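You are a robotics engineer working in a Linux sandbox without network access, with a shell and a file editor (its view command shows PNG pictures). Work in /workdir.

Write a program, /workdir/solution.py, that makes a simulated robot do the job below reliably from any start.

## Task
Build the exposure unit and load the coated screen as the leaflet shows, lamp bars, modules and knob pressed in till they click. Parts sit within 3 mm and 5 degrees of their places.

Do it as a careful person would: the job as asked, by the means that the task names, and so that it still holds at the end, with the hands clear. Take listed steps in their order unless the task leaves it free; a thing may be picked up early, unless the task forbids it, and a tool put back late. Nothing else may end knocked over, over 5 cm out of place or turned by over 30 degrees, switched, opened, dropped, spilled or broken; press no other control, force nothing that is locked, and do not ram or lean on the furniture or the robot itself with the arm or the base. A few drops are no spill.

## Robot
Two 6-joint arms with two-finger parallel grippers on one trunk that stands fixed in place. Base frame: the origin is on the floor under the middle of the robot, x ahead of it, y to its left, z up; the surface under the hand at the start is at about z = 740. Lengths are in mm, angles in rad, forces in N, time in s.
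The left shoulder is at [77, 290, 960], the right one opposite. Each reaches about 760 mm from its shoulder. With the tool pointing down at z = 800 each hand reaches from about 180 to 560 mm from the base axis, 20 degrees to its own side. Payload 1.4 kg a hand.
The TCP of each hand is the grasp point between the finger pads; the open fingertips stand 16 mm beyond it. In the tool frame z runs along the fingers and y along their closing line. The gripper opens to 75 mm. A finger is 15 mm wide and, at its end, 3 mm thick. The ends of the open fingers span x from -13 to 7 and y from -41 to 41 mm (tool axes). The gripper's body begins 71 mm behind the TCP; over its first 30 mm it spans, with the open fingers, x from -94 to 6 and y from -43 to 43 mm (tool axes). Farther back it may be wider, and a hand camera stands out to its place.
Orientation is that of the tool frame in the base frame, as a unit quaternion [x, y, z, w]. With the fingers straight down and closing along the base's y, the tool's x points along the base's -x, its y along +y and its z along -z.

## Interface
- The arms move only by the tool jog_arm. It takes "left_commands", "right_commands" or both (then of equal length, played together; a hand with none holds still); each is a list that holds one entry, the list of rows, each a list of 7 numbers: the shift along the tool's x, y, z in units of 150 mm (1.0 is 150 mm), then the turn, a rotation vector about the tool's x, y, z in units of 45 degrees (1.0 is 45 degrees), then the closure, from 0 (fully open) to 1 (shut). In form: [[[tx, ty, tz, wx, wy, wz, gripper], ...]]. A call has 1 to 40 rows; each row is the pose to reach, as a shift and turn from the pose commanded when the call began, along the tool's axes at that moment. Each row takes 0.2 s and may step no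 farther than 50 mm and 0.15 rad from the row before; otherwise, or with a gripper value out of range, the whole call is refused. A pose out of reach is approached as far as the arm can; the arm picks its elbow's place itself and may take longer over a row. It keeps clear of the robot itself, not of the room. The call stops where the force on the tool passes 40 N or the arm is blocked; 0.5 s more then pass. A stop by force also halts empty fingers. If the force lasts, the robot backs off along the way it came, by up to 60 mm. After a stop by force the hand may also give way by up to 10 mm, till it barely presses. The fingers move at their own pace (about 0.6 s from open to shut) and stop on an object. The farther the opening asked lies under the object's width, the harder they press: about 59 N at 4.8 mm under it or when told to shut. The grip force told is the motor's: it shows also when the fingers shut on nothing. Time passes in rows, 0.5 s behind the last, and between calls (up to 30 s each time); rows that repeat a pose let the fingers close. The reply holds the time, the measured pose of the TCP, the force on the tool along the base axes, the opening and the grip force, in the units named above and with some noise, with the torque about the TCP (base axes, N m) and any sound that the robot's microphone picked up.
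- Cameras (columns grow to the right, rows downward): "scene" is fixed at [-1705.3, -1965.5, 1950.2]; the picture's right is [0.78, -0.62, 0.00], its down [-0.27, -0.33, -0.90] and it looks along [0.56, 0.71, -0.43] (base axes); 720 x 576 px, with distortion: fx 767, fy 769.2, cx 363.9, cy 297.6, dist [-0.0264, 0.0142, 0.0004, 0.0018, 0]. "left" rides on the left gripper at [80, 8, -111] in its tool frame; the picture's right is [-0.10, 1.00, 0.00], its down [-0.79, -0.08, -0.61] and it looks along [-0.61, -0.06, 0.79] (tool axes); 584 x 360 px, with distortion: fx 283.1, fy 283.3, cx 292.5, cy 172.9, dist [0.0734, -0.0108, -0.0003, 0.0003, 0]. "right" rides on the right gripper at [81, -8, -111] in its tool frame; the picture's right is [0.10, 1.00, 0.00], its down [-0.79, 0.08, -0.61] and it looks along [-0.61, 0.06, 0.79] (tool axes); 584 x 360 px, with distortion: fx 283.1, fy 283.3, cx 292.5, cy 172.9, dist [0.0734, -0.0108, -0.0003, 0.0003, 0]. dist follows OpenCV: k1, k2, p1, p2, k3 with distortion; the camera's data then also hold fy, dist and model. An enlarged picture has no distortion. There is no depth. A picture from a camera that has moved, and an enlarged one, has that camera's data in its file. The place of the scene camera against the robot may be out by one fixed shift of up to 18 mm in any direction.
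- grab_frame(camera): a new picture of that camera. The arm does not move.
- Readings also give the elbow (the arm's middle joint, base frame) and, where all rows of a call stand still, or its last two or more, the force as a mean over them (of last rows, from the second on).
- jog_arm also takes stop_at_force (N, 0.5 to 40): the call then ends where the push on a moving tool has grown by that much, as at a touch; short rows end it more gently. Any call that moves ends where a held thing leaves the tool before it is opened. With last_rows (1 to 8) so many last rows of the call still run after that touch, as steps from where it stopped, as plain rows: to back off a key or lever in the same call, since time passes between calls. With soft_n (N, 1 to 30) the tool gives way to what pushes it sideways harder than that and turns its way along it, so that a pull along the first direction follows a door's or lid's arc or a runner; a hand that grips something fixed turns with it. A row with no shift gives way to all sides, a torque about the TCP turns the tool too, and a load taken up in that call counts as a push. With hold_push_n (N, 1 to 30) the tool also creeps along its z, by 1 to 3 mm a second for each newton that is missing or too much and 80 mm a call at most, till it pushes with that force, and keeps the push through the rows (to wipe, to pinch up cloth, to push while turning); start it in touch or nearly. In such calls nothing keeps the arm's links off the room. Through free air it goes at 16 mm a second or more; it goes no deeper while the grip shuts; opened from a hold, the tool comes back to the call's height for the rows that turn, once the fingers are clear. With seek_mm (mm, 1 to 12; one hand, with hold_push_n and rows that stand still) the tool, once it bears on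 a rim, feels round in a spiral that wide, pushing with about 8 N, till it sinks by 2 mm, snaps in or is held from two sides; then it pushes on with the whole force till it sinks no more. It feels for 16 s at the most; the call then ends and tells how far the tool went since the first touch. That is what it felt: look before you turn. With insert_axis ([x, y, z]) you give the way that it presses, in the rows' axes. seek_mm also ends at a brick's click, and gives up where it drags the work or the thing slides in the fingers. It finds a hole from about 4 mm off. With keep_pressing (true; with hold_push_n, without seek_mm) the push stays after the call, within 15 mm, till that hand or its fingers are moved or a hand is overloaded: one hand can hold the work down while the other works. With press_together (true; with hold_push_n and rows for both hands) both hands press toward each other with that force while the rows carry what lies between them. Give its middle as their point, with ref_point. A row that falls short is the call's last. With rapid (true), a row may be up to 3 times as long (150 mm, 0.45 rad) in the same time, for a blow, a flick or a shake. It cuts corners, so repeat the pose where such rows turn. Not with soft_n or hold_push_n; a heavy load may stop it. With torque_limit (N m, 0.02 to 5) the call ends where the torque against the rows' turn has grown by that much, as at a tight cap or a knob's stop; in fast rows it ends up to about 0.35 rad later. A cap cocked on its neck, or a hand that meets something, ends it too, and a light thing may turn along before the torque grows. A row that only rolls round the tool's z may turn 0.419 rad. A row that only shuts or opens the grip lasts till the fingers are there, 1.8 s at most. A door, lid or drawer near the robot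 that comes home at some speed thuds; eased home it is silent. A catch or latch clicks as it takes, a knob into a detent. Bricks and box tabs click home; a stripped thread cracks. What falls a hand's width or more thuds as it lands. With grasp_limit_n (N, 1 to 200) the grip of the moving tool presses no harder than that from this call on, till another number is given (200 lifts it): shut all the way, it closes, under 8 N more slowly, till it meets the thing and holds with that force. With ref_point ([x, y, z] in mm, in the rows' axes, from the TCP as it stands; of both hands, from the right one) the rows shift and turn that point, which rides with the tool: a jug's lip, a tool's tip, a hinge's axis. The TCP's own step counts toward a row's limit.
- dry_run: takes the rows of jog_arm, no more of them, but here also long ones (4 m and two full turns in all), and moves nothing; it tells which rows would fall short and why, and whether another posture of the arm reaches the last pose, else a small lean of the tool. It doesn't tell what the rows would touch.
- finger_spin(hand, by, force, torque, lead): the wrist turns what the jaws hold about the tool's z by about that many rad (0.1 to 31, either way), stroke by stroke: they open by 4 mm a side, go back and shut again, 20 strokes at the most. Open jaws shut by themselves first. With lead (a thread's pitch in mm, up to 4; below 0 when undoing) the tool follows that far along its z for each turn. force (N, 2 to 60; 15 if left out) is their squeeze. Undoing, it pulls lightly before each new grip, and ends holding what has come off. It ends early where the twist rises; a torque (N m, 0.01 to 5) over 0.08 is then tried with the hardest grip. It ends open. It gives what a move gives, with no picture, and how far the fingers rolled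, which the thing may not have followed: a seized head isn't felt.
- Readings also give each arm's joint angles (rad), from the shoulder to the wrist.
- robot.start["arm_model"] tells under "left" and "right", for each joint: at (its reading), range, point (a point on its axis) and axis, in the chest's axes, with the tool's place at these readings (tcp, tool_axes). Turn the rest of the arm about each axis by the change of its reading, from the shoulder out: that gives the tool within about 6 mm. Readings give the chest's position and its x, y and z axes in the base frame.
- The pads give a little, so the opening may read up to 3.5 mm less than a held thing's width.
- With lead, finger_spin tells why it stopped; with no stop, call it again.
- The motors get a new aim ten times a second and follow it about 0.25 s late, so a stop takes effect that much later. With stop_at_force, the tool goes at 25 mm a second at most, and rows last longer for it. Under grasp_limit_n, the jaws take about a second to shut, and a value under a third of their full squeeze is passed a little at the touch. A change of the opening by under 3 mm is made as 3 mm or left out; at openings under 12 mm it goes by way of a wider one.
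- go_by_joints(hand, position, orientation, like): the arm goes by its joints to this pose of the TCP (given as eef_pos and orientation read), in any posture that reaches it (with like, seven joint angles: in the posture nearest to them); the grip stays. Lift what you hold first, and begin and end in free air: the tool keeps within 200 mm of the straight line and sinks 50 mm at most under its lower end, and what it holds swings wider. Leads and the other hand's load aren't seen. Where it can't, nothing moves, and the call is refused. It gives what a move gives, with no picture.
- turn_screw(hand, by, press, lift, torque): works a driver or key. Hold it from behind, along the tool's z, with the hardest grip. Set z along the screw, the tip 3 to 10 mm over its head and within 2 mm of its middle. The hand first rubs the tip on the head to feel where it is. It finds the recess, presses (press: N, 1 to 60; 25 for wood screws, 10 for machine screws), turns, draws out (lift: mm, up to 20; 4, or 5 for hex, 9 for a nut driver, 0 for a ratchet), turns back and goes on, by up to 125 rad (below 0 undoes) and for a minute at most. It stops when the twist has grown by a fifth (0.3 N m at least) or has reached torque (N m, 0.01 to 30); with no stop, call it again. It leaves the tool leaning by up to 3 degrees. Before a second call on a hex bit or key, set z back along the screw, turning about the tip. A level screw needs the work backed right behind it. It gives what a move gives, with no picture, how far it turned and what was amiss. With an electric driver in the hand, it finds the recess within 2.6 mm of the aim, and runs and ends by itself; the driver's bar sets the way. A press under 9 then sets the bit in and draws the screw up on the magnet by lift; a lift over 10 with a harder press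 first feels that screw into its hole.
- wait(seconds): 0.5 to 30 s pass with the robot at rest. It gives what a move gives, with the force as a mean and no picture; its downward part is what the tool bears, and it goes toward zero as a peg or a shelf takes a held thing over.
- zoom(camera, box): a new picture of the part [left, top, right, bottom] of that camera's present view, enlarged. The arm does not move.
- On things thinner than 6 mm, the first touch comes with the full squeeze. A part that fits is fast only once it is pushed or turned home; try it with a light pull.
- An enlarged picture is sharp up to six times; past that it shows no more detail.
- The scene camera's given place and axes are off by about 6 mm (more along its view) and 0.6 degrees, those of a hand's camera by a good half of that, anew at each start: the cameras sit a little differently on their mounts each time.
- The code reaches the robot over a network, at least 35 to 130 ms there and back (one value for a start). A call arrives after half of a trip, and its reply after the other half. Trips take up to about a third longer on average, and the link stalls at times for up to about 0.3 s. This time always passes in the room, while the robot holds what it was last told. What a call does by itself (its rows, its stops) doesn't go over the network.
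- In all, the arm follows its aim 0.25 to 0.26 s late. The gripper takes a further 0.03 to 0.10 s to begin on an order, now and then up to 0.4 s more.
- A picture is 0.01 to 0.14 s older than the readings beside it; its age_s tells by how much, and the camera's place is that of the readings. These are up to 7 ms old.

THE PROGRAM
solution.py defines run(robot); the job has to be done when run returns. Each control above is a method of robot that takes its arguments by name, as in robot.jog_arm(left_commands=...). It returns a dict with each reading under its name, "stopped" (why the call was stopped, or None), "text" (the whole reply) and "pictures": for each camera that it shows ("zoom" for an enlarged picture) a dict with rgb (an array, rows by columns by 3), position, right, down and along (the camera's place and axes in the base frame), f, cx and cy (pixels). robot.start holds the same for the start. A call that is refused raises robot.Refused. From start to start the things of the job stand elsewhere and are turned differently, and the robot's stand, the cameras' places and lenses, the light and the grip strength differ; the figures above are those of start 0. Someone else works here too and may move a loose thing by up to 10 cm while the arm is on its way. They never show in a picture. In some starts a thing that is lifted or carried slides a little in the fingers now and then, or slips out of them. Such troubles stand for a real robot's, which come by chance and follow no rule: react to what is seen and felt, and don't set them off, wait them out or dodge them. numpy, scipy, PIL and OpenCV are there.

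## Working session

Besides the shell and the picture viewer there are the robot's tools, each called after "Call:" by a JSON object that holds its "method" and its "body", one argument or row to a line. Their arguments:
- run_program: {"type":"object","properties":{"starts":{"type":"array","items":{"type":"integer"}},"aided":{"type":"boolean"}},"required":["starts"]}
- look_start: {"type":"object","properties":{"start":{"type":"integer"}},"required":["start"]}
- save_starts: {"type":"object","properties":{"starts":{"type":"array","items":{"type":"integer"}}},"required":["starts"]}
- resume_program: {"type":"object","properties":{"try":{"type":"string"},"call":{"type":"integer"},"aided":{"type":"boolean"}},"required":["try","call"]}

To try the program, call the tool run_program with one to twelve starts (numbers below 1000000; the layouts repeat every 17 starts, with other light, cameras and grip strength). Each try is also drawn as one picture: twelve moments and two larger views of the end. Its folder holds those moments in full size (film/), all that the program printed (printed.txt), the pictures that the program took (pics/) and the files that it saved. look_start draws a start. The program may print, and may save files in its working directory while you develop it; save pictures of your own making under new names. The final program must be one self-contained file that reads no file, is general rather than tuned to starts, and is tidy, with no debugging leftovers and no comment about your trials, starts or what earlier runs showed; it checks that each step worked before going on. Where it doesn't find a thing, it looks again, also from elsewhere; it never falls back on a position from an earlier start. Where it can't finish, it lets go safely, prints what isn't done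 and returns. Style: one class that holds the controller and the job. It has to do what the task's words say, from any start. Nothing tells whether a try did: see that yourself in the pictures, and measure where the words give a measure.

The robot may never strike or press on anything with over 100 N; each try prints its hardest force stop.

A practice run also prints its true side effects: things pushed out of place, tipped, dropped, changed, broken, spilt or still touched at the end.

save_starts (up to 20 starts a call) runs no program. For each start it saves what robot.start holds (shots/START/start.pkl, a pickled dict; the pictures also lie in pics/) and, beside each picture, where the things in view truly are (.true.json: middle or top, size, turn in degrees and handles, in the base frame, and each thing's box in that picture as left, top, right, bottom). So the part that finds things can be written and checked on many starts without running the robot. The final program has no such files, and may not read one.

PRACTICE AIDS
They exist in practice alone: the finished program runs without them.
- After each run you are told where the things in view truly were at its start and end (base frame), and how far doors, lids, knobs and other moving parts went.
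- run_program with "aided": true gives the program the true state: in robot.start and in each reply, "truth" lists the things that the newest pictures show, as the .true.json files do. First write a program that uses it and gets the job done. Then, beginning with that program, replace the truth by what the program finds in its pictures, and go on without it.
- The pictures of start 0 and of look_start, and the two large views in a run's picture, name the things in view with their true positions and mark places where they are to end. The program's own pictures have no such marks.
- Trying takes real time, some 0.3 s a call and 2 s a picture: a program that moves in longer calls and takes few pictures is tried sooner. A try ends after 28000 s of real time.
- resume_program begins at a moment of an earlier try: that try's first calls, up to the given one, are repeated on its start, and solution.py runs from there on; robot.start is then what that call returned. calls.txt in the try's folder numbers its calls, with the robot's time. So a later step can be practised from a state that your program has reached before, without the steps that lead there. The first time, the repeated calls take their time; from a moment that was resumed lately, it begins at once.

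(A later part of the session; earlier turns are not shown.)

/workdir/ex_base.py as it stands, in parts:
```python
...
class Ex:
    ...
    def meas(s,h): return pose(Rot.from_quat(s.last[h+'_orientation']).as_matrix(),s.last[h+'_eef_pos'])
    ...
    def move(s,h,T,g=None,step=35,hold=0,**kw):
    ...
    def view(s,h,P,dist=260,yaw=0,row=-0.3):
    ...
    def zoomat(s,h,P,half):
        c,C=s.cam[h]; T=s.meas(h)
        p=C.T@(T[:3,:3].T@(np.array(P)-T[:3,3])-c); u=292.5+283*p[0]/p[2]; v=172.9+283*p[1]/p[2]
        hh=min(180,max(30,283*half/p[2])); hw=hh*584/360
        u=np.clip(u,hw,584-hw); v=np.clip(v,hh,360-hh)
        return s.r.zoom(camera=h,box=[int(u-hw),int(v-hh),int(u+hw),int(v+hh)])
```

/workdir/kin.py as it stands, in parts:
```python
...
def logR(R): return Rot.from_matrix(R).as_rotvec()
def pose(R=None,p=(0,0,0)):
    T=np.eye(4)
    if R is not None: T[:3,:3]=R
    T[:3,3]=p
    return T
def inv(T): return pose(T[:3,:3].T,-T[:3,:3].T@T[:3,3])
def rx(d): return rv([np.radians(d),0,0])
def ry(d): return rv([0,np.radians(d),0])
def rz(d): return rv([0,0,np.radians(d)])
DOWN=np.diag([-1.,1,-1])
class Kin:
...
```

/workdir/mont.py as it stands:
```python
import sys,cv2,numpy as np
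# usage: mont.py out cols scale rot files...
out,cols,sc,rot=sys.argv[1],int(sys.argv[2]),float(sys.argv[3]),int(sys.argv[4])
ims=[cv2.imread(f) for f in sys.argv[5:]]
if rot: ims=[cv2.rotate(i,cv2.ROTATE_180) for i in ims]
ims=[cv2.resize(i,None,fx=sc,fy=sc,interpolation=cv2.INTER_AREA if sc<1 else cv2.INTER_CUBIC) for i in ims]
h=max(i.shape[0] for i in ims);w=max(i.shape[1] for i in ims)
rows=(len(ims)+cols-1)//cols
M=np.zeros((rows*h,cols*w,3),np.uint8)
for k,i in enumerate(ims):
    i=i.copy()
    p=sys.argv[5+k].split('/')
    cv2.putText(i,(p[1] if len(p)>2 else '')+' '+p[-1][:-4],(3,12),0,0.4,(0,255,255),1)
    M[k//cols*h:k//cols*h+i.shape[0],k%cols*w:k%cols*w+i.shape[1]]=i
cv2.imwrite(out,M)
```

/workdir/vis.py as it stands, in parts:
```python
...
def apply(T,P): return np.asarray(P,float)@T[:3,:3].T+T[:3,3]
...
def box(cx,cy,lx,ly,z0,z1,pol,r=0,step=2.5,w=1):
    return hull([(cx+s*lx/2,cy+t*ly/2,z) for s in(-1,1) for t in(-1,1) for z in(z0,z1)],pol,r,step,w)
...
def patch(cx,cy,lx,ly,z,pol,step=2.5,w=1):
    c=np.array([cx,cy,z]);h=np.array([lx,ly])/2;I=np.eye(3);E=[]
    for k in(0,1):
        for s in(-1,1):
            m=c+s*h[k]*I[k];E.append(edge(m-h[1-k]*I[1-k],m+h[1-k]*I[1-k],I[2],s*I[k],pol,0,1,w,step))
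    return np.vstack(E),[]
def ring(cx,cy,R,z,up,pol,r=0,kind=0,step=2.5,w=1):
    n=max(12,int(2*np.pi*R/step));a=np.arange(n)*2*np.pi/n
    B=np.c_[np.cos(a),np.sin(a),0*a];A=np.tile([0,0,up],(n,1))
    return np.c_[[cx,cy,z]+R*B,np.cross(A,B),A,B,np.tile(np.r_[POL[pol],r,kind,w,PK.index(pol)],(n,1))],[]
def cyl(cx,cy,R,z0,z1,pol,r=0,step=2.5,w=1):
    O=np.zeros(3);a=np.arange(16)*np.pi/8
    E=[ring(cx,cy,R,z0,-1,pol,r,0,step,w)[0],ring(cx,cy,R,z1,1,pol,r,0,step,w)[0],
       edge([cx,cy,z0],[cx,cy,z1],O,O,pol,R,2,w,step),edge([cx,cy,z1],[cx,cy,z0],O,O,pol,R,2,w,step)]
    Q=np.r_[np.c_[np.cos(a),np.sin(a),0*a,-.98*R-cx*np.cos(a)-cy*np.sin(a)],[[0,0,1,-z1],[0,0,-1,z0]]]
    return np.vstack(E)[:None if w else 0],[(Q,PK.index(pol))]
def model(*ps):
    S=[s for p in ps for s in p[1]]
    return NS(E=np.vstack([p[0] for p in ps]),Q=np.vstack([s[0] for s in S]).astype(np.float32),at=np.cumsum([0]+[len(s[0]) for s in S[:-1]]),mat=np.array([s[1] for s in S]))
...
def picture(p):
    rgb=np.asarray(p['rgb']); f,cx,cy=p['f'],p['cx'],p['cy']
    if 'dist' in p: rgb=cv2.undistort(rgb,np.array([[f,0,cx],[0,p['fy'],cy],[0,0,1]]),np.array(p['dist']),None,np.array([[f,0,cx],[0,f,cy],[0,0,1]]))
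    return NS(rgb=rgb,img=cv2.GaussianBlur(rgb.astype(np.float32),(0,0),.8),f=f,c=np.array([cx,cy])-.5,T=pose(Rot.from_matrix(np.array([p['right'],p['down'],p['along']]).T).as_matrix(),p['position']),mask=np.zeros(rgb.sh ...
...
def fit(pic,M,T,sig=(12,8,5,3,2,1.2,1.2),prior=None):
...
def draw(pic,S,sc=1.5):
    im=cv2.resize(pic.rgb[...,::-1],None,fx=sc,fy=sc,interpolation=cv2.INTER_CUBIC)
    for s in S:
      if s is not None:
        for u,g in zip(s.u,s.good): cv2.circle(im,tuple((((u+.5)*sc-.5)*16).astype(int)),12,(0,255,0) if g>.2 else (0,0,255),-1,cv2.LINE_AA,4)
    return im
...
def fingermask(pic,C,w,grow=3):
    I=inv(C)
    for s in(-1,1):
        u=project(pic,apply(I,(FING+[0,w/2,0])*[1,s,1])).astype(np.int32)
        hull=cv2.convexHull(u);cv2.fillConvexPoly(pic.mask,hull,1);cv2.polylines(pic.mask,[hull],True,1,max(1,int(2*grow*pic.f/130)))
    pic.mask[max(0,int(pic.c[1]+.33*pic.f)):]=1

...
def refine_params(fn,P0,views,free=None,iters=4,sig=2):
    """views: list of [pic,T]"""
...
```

View /workdir/m.png

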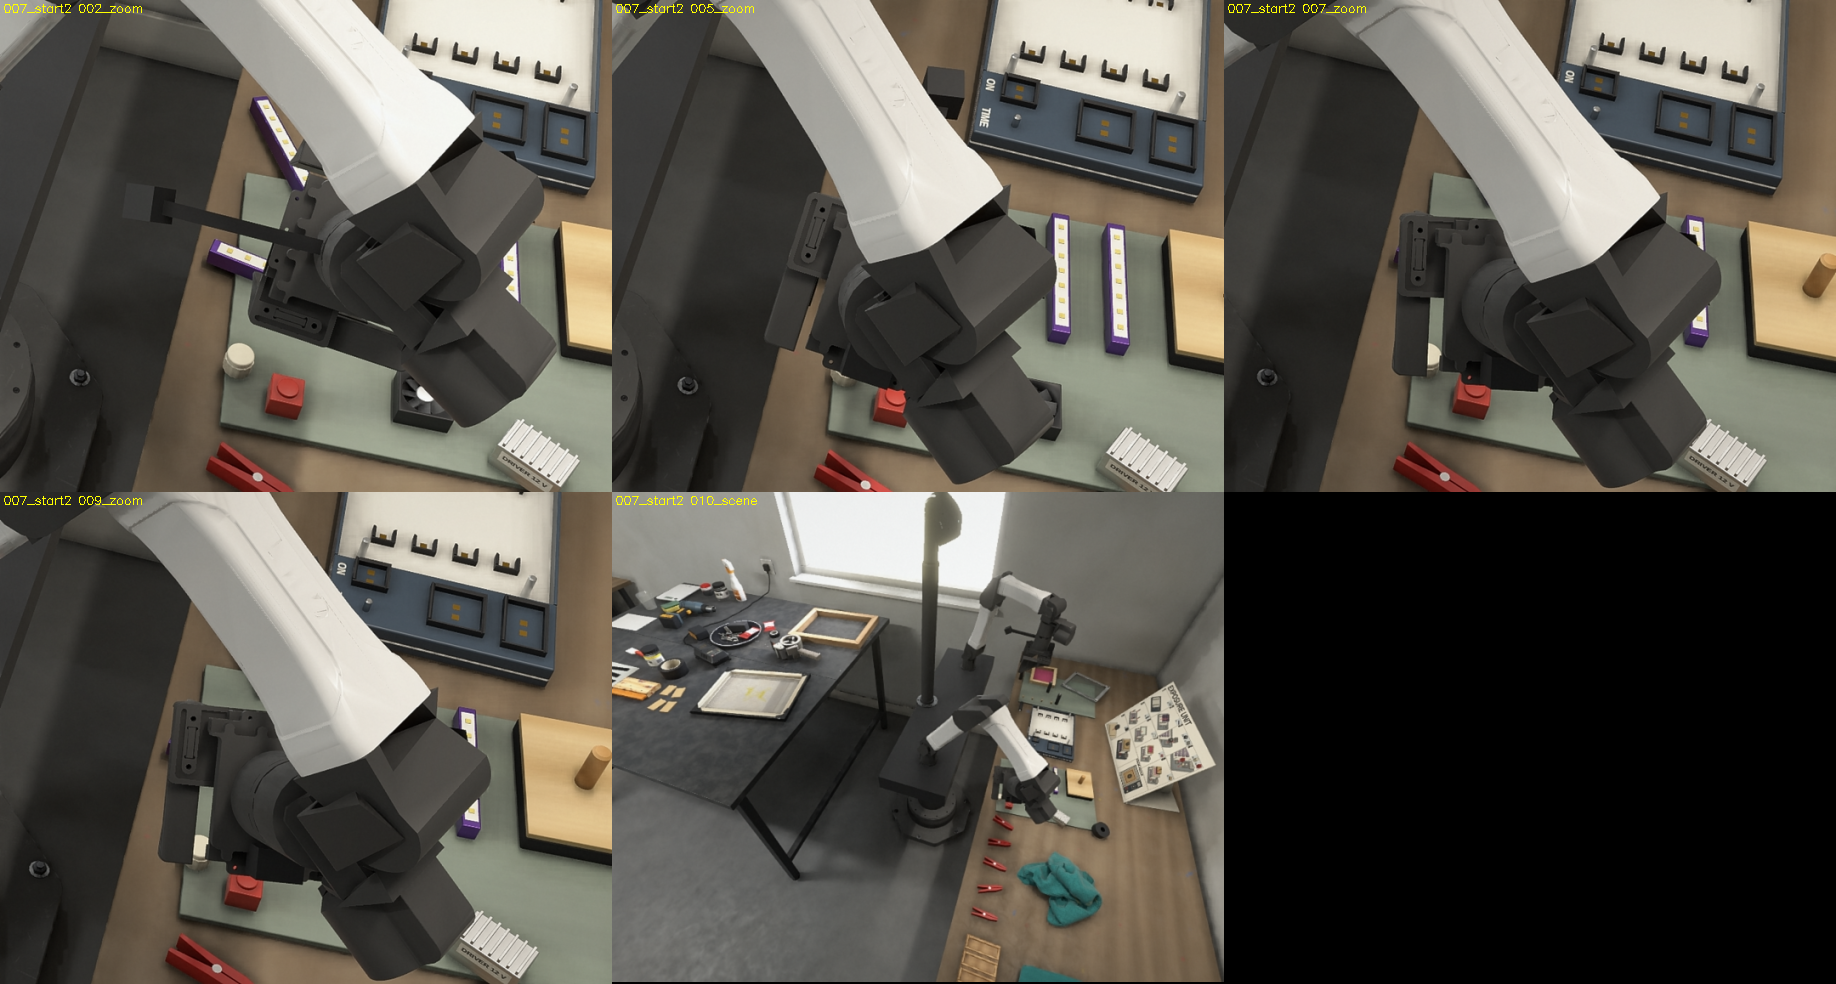

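```bash
cd /workdir
cat > ak.py <<'E'
def turn(axis,a):
    a=np.asarray(a,float);c,s=np.cos(a),np.sin(a);i,j=(axis+1)%3,(axis+2)%3
    R=np.zeros(a.shape+(3,3));R[...,axis,axis]=1;R[...,i,i]=R[...,j,j]=c;R[...,j,i]=s;R[...,i,j]=-s
    return R
class AK:
    def __init__(s,start,h):
        K=Kin(start,h);T,P,A=K.fk(np.array([0,0,np.pi/2,np.pi/2,np.pi/2,0]),True)
        s.base=np.r_[P[0,:2],P[1,2]];s.off=P[1,0]-P[0,0];s.l1=P[2,2]-P[1,2];s.fore=(P[3]-P[2])*[1,0,1];s.l3=P[3,2]-P[4,2]
        s.W=DOWN@(np.r_[P[5,:2],P[4,2]]-T[:3,3]);s.sg=np.sign([A[0,2],1,1,1,A[4,0],A[5,2]]);s.z=np.array([0,0,1,1,1,0])*np.pi/2
        s.rng=np.sort((K.rng-s.z[:,None])*s.sg[:,None],1)
    def fk(s,q):
        q=np.asarray(q);Y=turn(2,q[...,0]);a=np.cumsum(q[...,1:4],-1)
        p=[s.off,0,0]+turn(1,a[...,0])@[0,0,s.l1]+turn(1,a[...,1])@s.fore-turn(1,a[...,2])@[0,0,s.l3]
        T=np.zeros(q.shape[:-1]+(4,4));T[...,3,3]=1
        R=T[...,:3,:3]=Y@turn(1,a[...,2])@turn(0,q[...,4])@turn(2,q[...,5])@DOWN
        T[...,:3,3]=s.base+(Y@p[...,None])[...,0]-R@s.W
        return T
    def ik(s,T):
        R=T[...,:3,:3];W=T[...,:3,3]+R@s.W-s.base;a=np.arctan2(W[...,1],W[...,0])
        M=turn(2,-a)@R@DOWN;p=np.arctan2(M[...,0,2],M[...,2,2]);b=-np.arcsin(np.clip(M[...,1,2],-1,1));c=np.arctan2(M[...,1,0],M[...,1,1])
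        x=np.hypot(W[...,0],W[...,1])-s.off+s.l3*np.sin(p);z=W[...,2]+s.l3*np.cos(p);l2=np.linalg.norm(s.fore)
        k=(x*x+z*z-s.l1**2-l2**2)/(2*s.l1*l2);e=np.arccos(np.clip(k,-1,1))
        sh=np.arctan2(x,z)-np.arctan2(l2*np.sin(e),s.l1+l2*np.cos(e));e=e-np.arctan2(s.fore[0],s.fore[2])
        q=np.stack([a,sh,e,p-sh-e,b,c],-1)
        return q,np.minimum(q-s.rng[:,0],s.rng[:,1]-q).min(-1)
def jmove(e,h,T,hold=1,**kw):
    K=AK(e.r.start,h);q0=K.ik(e.cmd[h])[0];q1,m=K.ik(T)
    if m<0.02: print('unreach',q1); return False
    n=2
    while True:
        P=K.fk(q0+(q1-q0)*np.linspace(0,1,n+1)[:,None])
        if max(max(np.linalg.norm(a[:3,3]-b[:3,3])/45,np.linalg.norm(logR(a[:3,:3].T@b[:3,:3]))/.135) for a,b in zip(P,P[1:]))<1: break
        n+=1
    P=list(P[1:])+[P[-1]]*hold
    while P:
        I=inv(e.cmd[h]);rows=[[float(x) for x in[*((I@U)[:3,3]/150),*(logR((I@U)[:3,:3])/(np.pi/4)),np.clip(e.g[h],0,1)]] for U in P[:10]]
        e.last=e.r.jog_arm(**{h+'_commands':[rows]});e.cmd[h]=P[:10][-1];P=P[10:]
        if e.last['stopped'] or 'out of reach' in e.last['text']: print('FAIL',e.last['stopped'],e.last['text'][-250:]);e.cmd[h]=e.meas(h);return False
    return True
E
cat > ex4.py <<'E'
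def run(robot):
    e=Ex(robot); D=[]
    def rec(h,r,**k): D.append(dict(h=h,pic=list(r['pictures'].values())[0],q=e.q(h),T=e.meas(h),w=e.last[h+'_width'],L=e.meas('left'),truth=r['truth'],**k))
    jmove(e,'right',pose(rz(75)@ry(-62)@DOWN,[330,-70,990]))
    jmove(e,'left',pose(DOWN,[380,300,850])); rec('right',robot.grab_frame(camera='right'))
    jmove(e,'left',pose(rz(90)@DOWN,[424,256,850])); rec('right',robot.grab_frame(camera='right'))
    e.move('left',e.cmd['left'],g=.75); rec('right',robot.grab_frame(camera='right')); e.g['left']=0
    h='right'
    jmove(e,h,pose(DOWN,[380,-100,860]))
    T=e.cmd[h].copy();out=[e.meas(h)[:3,3]-T[:3,3]]
    for k in range(5): e.last=robot.wait(seconds=.5);out.append(e.meas(h)[:3,3]-T[:3,3])
    print(np.array(out).T)
    for ax in range(3):
      out=[]
      for d in (.5,1,1.5,2,3,4,3,2,1,0,-1,-2,0):
        U=T.copy();U[ax,3]+=d;e.move(h,U);out.append(e.meas(h)[:3,3]-U[:3,3])
      print(np.array(out).T)
    truth={(t['name'],*t['centre']):t for t in robot.start['truth']}
    truth[0]=dict(name='timer knob',centre=[337.0, -307.0, 758.0],size=[22,22,19],yaw=-82,tilt=0)
    done=set()
    for t in truth.values():
        if t['tilt'] and 'weight' not in t['name'] or t['name'] in done or 'case' in t['name']: continue
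        done.add(t['name']);P=np.array(t['centre']);h='left' if P[1]>100 else 'right';K=AK(robot.start,h)
        az=np.degrees(np.arctan2(P[1]-K.base[1],P[0]-K.base[0]));c,C=e.cam[h];rad=np.linalg.norm(t['size'])/2
        for yaw,row,dist in((0,-.35,230),(-75,-.25,210),(75,-.25,210),(0,-.15,190)):
            ray=C@np.array([0,row,1.]); ray/=np.linalg.norm(ray)
            for tilt in range(-15 if row<-.3 else 10,60,5):
                R=rz(az)@ry(-tilt)@rz(yaw)@DOWN;T=pose(R,P-R@(c+(dist+rad)*ray))
                if K.ik(T)[1]>.08 and T[2,3]>835:
                    if jmove(e,h,T): rec(h,e.zoomat(h,P,rad+18),t=t)
                    break
    pickle.dump((robot.start,D),open('parts.pkl','wb'))
E
cat kin.py ex_base.py ak.py ex4.py > solution.py
```

```text
(no output)
```

Call:
{"method": "run_program", "body": {
  "starts": [2],
  "aided": true
}}

```text
start 2: the program ran to its end; ended at 191 s after 161 calls; force stops 3, the hardest at 40 N; side effects: none; picture: runs/008_start2/film.png
truly, at the start (base frame, mm): exposure unit case middle [490.0, 104.0, 759.0], turned -89.0 degrees; corner post middle [311.0, 461.0, 771.0], turned 98.0 degrees; corner post middle [453.0, 388.0, 780.0], turned -59.0 degrees; corner post middle [343.0, 234.0, 748.0], turned 0.0 degrees; corner post middle [499.0, 310.0, 780.0], turned -92.0 degrees; framed glass pane middle [626.0, 487.0, 755.0], turned 155.0 degrees; coated screen middle [419.0, 506.0, 758.0], turned 90.0 degrees; pressure pad middle [610.0, -150.0, 780.0], turned -84.0 degrees; ring weight middle [687.0, -323.0, 758.0], turned -16.0 degrees; lamp bar middle [526.0, -159.0, 757.0], turned -84.0 degrees; lamp bar middle [482.0, -163.0, 757.0], turned -84.0 degrees; lamp bar middle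 [335.0, -79.0, 754.0], turned -60.0 degrees; lamp bar middle [356.0, -218.0, 757.0], turned -8.0 degrees; lamp driver middle [554.0, -324.0, 764.0], turned -25.0 degrees; cooling fan middle [474.0, -294.0, 758.0], turned -84.0 degrees; switch module middle [376.0, -327.0, 760.0], turned -176.0 degrees
truly, at the end (base frame, mm): exposure unit case middle [490.0, 104.0, 759.0], turned -89.0 degrees; corner post middle [311.0, 461.0, 771.0], turned 98.0 degrees; corner post middle [453.0, 388.0, 780.0], turned -59.0 degrees; corner post middle [343.0, 234.0, 748.0], turned 0.0 degrees; corner post middle [499.0, 310.0, 780.0], turned -92.0 degrees; framed glass pane middle [626.0, 487.0, 755.0], turned 155.0 degrees; coated screen middle [419.0, 506.0, 758.0], turned 90.0 degrees; pressure pad middle [610.0, -150.0, 780.0], turned -84.0 degrees; ring weight middle [687.0, -323.0, 758.0], turned -16.0 degrees; lamp bar middle [526.0, -159.0, 757.0], turned -84.0 degrees; lamp bar middle [482.0, -163.0, 757.0], turned -84.0 degrees; lamp bar middle [335.0, -79.0, 754.0], turned -60.0 degrees; lamp bar middle [356.0, -218.0, 757.0], turned -8.0 degrees; lamp driver middle [554.0, -324.0, 764.0], turned -25.0 degrees; cooling fan middle [474.0, -294.0, 758.0], turned -84.0 degrees; switch module middle [376.0, -327.0, 760.0], turned -176.0 degrees
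[[ 0.   0.1  0.1  0.2  0.2  0.2]
 [-0.1  0.4  0.4  0.5  0.5  0.5]
 [ 0.2  0.4  0.4  0.4  0.4  0.4]]
[[-0.1 -0.6 -0.9 -0.6 -0.8 -1.1 -0.1  0.9  0.3 -0.2 -0.5  0.4 -1.5]
 [ 0.6  0.7  0.2  0.4  0.4  0.6  0.6  1.4  0.7  0.6  0.   0.  -0.1]
 [ 0.7  0.7  0.9  1.   0.8  1.   1.   1.3 -0.1 -1.1 -1.9 -2.  -2. ]]
[[-1.5 -1.3 -1.4 -1.2 -0.1 -0.6 -0.3  0.  -0.1 -0.4 -0.3 -2.  -1.4]
 [-0.6 -0.9 -1.4 -1.4 -1.1 -1.1 -0.3  0.5  1.2  1.1  1.4  1.2 -0.4]
 [-2.  -1.6 -1.7 -1.2  0.1  0.1  0.3  0.1  0.1 -0.2 -0.8 -2.  -1.4]]
[[-1.4 -1.4 -1.2 -1.1 -1.3 -1.4 -1.3 -0.9 -0.6 -0.2  0.  -0.3 -0.3]
 [-0.5 -0.5 -0.2  0.   0.2 -0.4 -0.1  0.1  0.5  0.8  0.2  0.7  0.3]
 [-2.  -2.5 -2.4 -2.8 -3.2 -3.1 -2.3 -1.3 -0.5  0.3  1.   1.1 -0.5]]
FAIL stopped in row 1 (right hand): the force on the tool passed its limit at 40 N (the readings are from after the stop); the commanded pose is now the measured one  0.0, 0.0001], [0.0, 1.0, 0.0], [-0.0001, 0.0, 1.0]]
stops so far: 1, the hardest at 40 N
stopped in row 1 (right hand): the force on the tool passed its limit at 40 N (the readings are from after the stop); the commanded pose is now the measured one
FAIL stopped in row 7 (right hand): the force on the tool passed its limit at 40 N (the readings are from after the stop); the commanded pose is now the measured one  0.0, -0.0001], [0.0, 1.0, 0.0], [0.0001, 0.0, 1.0]]
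stops so far: 2, the hardest at 40 N
stopped in row 7 (right hand): the force on the tool passed its limit at 40 N (the readings are from after the stop); the commanded pose is now the measured one
FAIL stopped in row 5 (right hand): the force on the tool passed its limit at 40 N (the readings are from after the stop); the commanded pose is now the measured one  [[1.0, 0.0, 0.0], [0.0, 1.0, 0.0], [0.0, 0.0, 1.0]]
stops so far: 3, the hardest at 40 N
stopped in row 5 (right hand): the force on the tool passed its limit at 40 N (the readings are from after the stop); the commanded pose is now the measured one
```

```bash
cd /workdir; python3 -c "
import pickle,cv2,numpy as np
st,D=pickle.load(open('runs/008_start2/parts.pkl','rb'))
for i,d in enumerate(D):
    cv2.imwrite(f'tmp/p{i:02d}.png',d['pic']['rgb'][...,::-1]); print(i,d.get('t',{}).get('name'),d['q'],d['T'][:3,3]) if i>14 else 0
"; grep -v -e 'jog_arm$' -e 'zoom$' runs/008_start2/calls.txt | tail -5;  python3 mont.py m.png 2 1.5 1 tmp/p0[012].png runs/008_start2/film/07*.png
```

```text
15 pressure pad [0.267 0.757 0.908 1.126 1.574 0.005] [ 535.  -170.1  947.8]
16 pressure pad [0.251 0.834 0.873 1.171 1.569 1.292] [ 550.5 -129.8  929.1]
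17 pressure pad [ 0.279  0.874  0.803  1.203  1.574 -1.292] [ 574.6 -197.6  927.7]
18 pressure pad [ 0.26   1.089  0.489  1.351  1.571 -0.012] [ 550.4 -170.5  896.6]
19 ring weight [-0.035  1.175  0.457  1.271  1.571 -0.002] [ 585.4 -319.1  863.4]
20 lamp bar [ 0.295  0.742  1.042  1.187  1.578 -0.003] [ 488.8 -171.   917. ]
21 lamp bar [0.258 0.614 1.363 0.967 1.573 1.262] [ 489.2 -143.8  895.6]
22 lamp bar [ 0.328  0.621  1.339  0.977  1.585 -1.265] [ 508.7 -194.4  899.5]
23 lamp bar [ 0.288  0.653  1.401  0.885  1.578 -0.016] [ 473.6 -179.7  865. ]
24 lamp driver [-0.047  0.817  0.939  1.183  1.573 -0.002] [ 529.2 -322.3  910.7]
25 lamp driver [-0.106  0.696  1.297  0.956  1.56   1.244] [ 531.2 -306.8  878.4]
26 lamp driver [ 0.009  0.698  1.279  0.96   1.58  -1.243] [ 533.6 -339.1  882.6]
27 lamp driver [-0.052  0.768  1.253  0.909  1.571 -0.014] [ 516.9 -324.   853.3]
28 cooling fan [ 0.012  0.759  1.107  1.258  1.571 -0.002] [ 473.8 -294.9  896.5]
29 cooling fan [-0.061  0.405  1.794  0.742  1.557  1.229] [ 452.5 -280.3  869.2]
30 cooling fan [ 0.086  0.407  1.782  0.752  1.583 -1.236] [ 454.8 -310.1  871.6]
31 switch module [-0.082  0.763  1.204  1.398  1.574 -0.007] [ 414.1 -330.2  887.1]
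32 switch module [-0.197  0.098  2.222  0.627  1.55   1.196] [ 359.3 -314.5  861.7]
33 switch module [ 0.024  0.098  2.224  0.62   1.59  -1.194] [ 358.9 -336.7  861.9]
34 timer knob [-0.021  0.606  1.487  1.279  1.573 -0.003] [ 374.5 -307.   882.9]
35 timer knob [-0.159 -0.037  2.386  0.599  1.546  1.168] [ 320.1 -297.   856.4]
36 timer knob [ 0.105 -0.038  2.388  0.59   1.595 -1.169] [ 321.3 -317.1  856.7]
12 17.2 s wait
13 18.3 s wait
14 19.5 s wait
15 20.6 s wait
16 21.7 s wait
```

View /workdir/m.png

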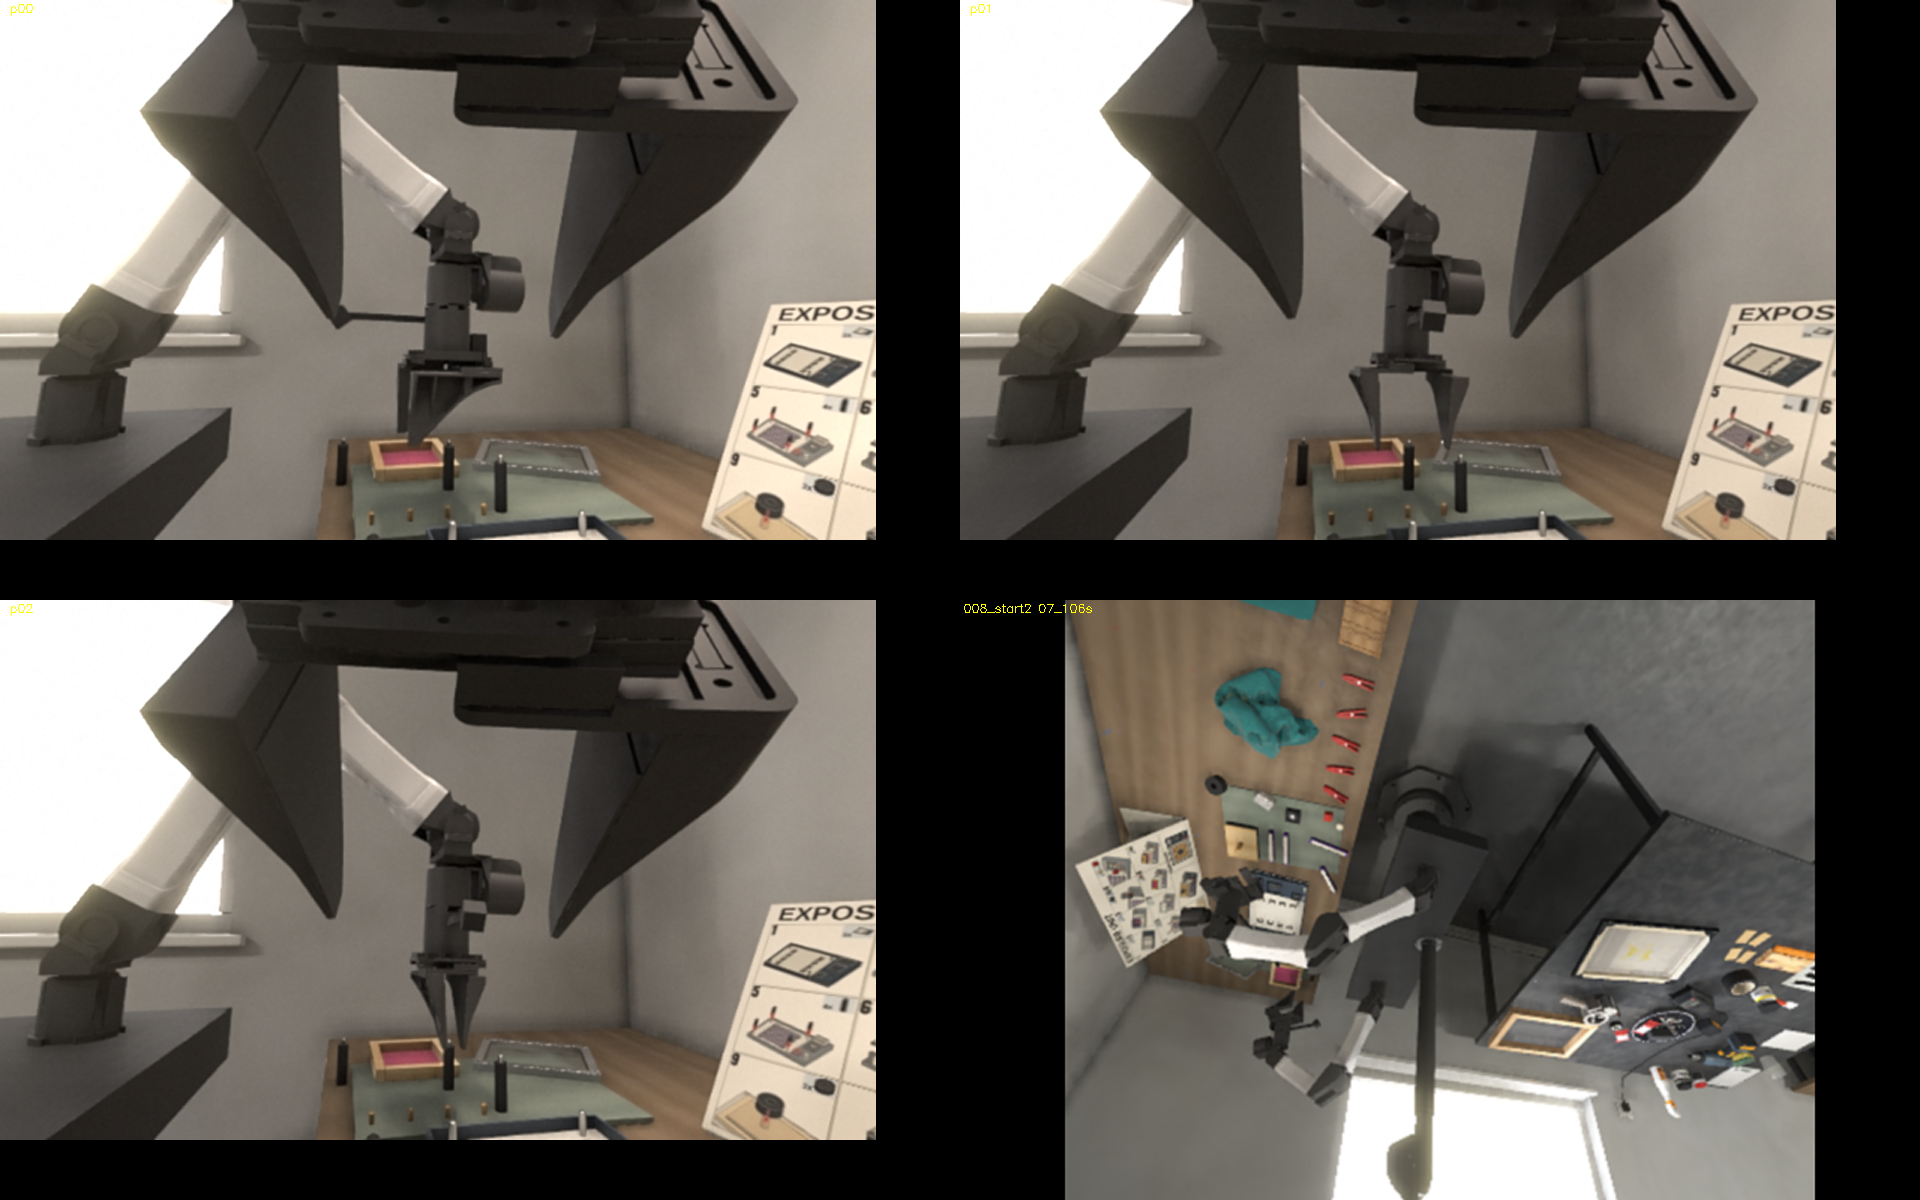

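```bash
cd /workdir
python3 mont.py m.png 3 1 1 tmp/p{04,08,10,12,16,18,19,23,25,27,29,32,35}.png
```

```text
(no output)
```

View /workdir/m.png

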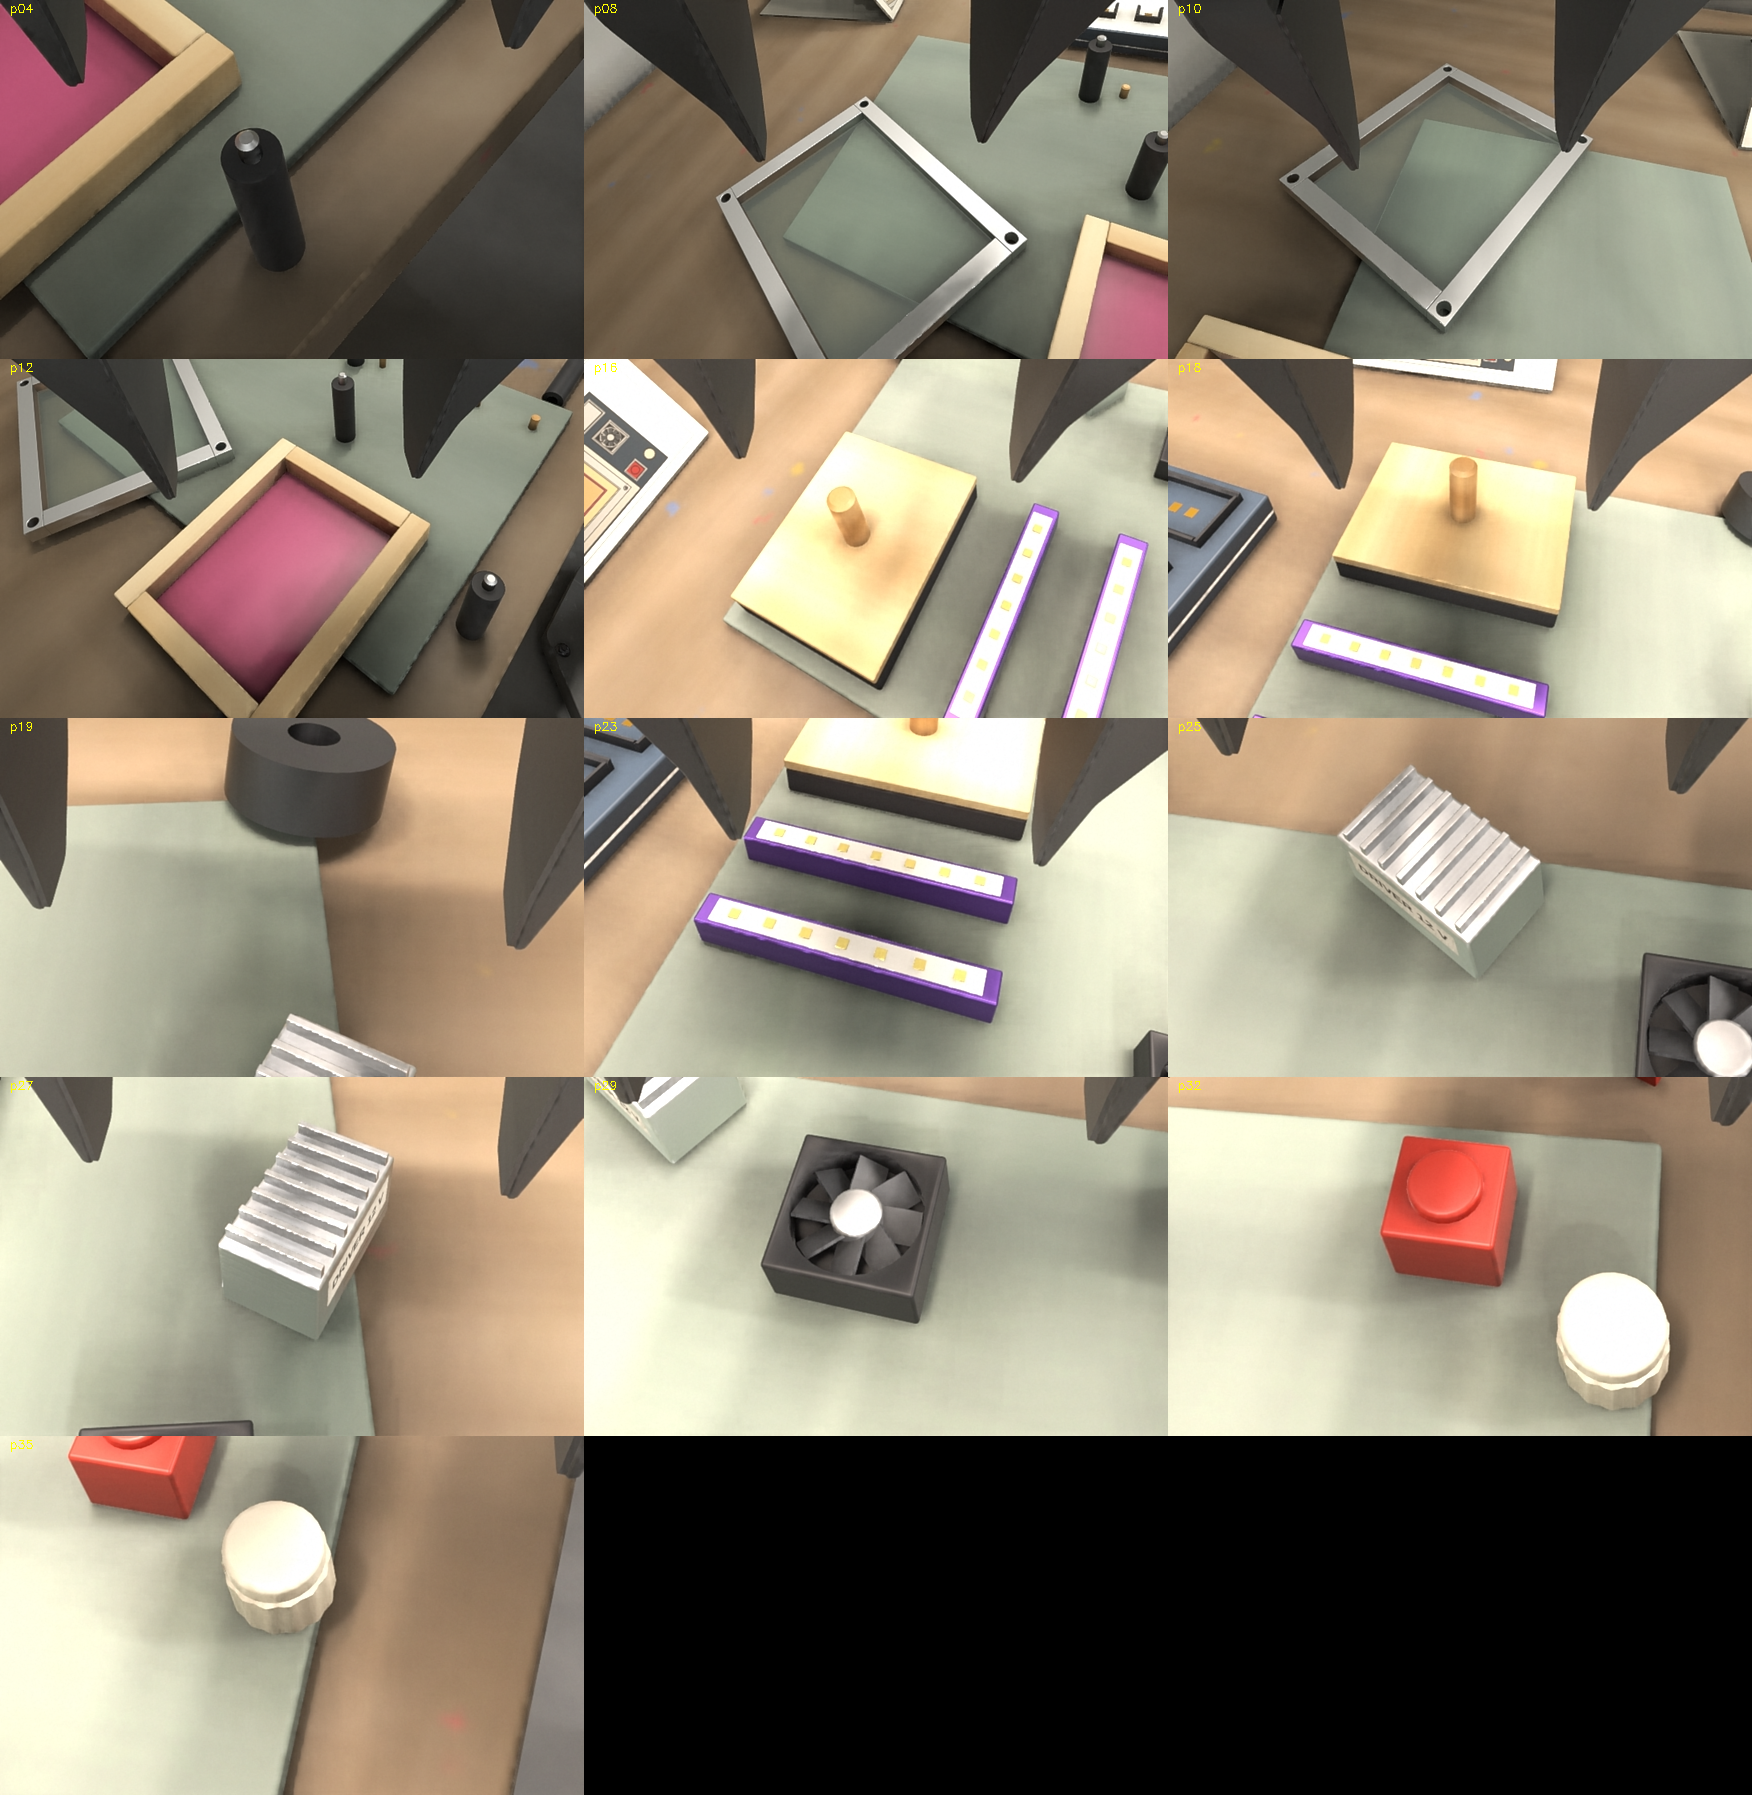

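```bash
cd /workdir; export OMP_NUM_THREADS=1 OPENBLAS_NUM_THREADS=1; cat > t6.py <<'E'
from vis import *
import pickle,sys,json
def moved(p,T):
    E=p[0].copy();E[:,:3]=apply(T,E[:,:3])
    for k in(3,6,9):E[:,k:k+3]=E[:,k:k+3]@T[:3,:3].T
    return E,[]
def disc(x,y,R,z,pol,w=1): return ring(x,y,R,z,1,pol,0,1,w=w)
def frame(lx,ly,t,h,pol,r): return [box(0,s*(ly-t)/2,lx,t,0,h,pol,r,5) for s in(-1,1)]+[box(s*(lx-t)/2,0,t,ly,0,h,pol,r,5) for s in(-1,1)]
MD={
'lamp bar':(lambda h,r,sl,sw,sz,p,lw,lz:model(box(0,0,120,14,0,h,'purple',r),patch(0,0,sl,sw,h+sz,'light'),*[patch(k*p,0,lw,lw,h+lz,'gold',2) for k in range(-3,4)]),dict(h=14,r=.8,sl=110,sw=10,sz=.5,p=15,lw=4.5,lz=1.2)),
'switch module':(lambda h,r,R:model(box(0,0,24,24,0,h,'red',r),cyl(0,0,R,h,23,'any',1)),dict(h=20,r=1,R=8)),
'cooling fan':(lambda h,r,R,hz,Ro:model(box(0,0,40,40,0,h,'dark',r),disc(0,0,R,hz,'light'),disc(0,0,Ro,h,'dark')),dict(h=17.8,r=1,R=6.5,hz=18,Ro=18)),
'timer knob':(lambda R,h,R2,r:model(cyl(0,0,R,0,h,'light',0),cyl(0,0,R2,h,19,'light',r)),dict(R=10.8,h=14,R2=10,r=1.5)),
'ring weight':(lambda R,r:model(cyl(0,0,26,0,22,'dark',r),disc(0,0,R,22,'dark')),dict(R=8,r=0)),
'corner post':(lambda h,R,r,Rt:model(cyl(0,0,8,0,h,'dark',r),cyl(0,0,R,h,63,'any',.7),disc(0,0,Rt,63,'light')),dict(h=56,R=3,r=0,Rt=2.3)),
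'pressure pad':(lambda h1,h2,R,r,i:model(box(0,0,120-i,90-i,0,h1,'dark',0,5),box(0,0,120,90,h1,h2,'gold',r,5),cyl(0,0,R,h2,62,'any',1.5)),dict(h1=14,h2=22,R=7,r=.7,i=0)),
'coated screen':(lambda t,r,z:model(*frame(154,124,t,18,'gold',r),patch(0,0,154-2*t,124-2*t,z,'purple',5),box(0,0,150,120,0,z,'purple',w=0)),dict(t=14,r=.7,z=1)),
'framed glass pane':(lambda t,r,R,z:model(*frame(186,156,t,12,'any',r),*[disc(s*86,u*71,R,12,'dark') for s in(-1,1) for u in(-1,1)]),dict(t=14,r=.3,R=4,z=3)),
'lamp driver':(lambda h,r,p,fw,fl,ll,lh,lz:model(box(0,0,50,30,0,h,'any',r),*[box(k*p,0,fw,fl,h,30,'any',w=0) for k in range(-3,4)],*[patch(k*p,0,fw,fl,30,'light') for k in range(-3,4)],*[moved(patch(0,0,ll,lh,15,'light'),pose(rx(a),[0,0,lz])) for a in(90,-90)]),dict(h=24,r=.8,p=7,fw=2,fl=28,ll=42,lh=10,lz=12)),
}
if __name__=='__main__':
  st,D=pickle.load(open('runs/008_start2/parts.pkl','rb'))
  for n,name,c,yaw in(('031','switch module',[445,-191,760],-173),('031','lamp bar',[485,-190,757],-90),('033','lamp driver',[498,-306,764],47),('035','cooling fan',[343,-261,758],-174),('040','ring weight',[624,-380,757],0),('042','timer knob',[538,-413,749],0),('016','corner post',[368,211,771],0),('014','corner post',[368,211,771],0),('010','framed glass pane',[552,382,755],7),('013','coated screen',[363,396,758],-84),('029','pressure pad',[570,-190,780],-90)):
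    j=json.load(open(f'runs/005_start1/pics/{n}_zoom.json'));j['rgb']=cv2.imread(f'runs/005_start1/pics/{n}_zoom.png')[...,::-1].copy()
    D.append(dict(pic=j,t=dict(name=name,centre=c,yaw=yaw,size=[d for d in D if d.get('t',{}).get('name')==name][0]['t']['size'])))
  rng=np.random.default_rng(0);ims=[]
  for name,(fn,P) in MD.items():
    M=fn(**P);V=[]
    for d in D:
        if d.get('t',{}).get('name')!=name: continue
        t=d['t'];pic=picture(d['pic'])
        if 'T' in d: fingermask(pic,inv(d['T'])@pic.T,d['w'],4)
        best=None
        for k in range(60):
            W=pose(rz(t['yaw']),np.array(t['centre'])-[0,0,t['size'][2]/2]+rng.normal(0,[10,10,3]))
            r=fit(pic,M,inv(pic.T)@W,(16,10,6,4,3,2))
            if r[2] is not None and(best is None or r[2].good.sum()>best[2].good.sum()) and np.linalg.norm((pic.T@r[0]-W)[:3,3])<40:best=r
        V.append([pic,best[0]])
    print(name);P=refine_params(fn,P,V,iters=5,sig=2.5);M=fn(**P)
    for v in V:
        T,s,S=fit(v[0],M,v[1],(2,1.2));im=draw(v[0],[S]);lo=np.maximum((S.u.min(0)*1.5-15).astype(int),0);hi=(S.u.max(0)*1.5+15).astype(int)
        im=im[lo[1]:hi[1],lo[0]:hi[0]];k=260/max(im.shape);im=cv2.resize(im,None,fx=k,fy=k,interpolation=cv2.INTER_AREA);cv2.imwrite(f'tmp/q{len(ims):02d}.png',im);ims.append(1)
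E
python3 t6.py | grep -v '^\['; python3 mont.py m.png 7 1 1 tmp/q??.png
```

```text
lamp bar
h=16.42?, r=0.71?, sl=108.92?, sw=10.77, sz=0.18?, p=15.04, lw=4.59, lz=0.79?
switch module
h=19.85?, r=1.16?, R=7.62
cooling fan
h=17.24?, r=0.48?, R=6.56, hz=17.01?, Ro=17.69
timer knob
R=11.31?, h=11.62?, R2=10.78?, r=1.75?
ring weight
R=8.37, r=-0.18?
corner post
h=55.12?, R=2.83, r=-1.07?, Rt=2.87
pressure pad
h1=16.21?, h2=20.67?, R=7.18, r=1.26?, i=1.48?
coated screen
t=13.63, r=0.34?, z=0.21?
framed glass pane
t=12.81, r=2.74?, R=3.83, z=3.00?
lamp driver
h=25.89?, r=2.32?, p=7.12, fw=1.74, fl=28.43, ll=41.60?, lh=13.11?, lz=9.21?
```

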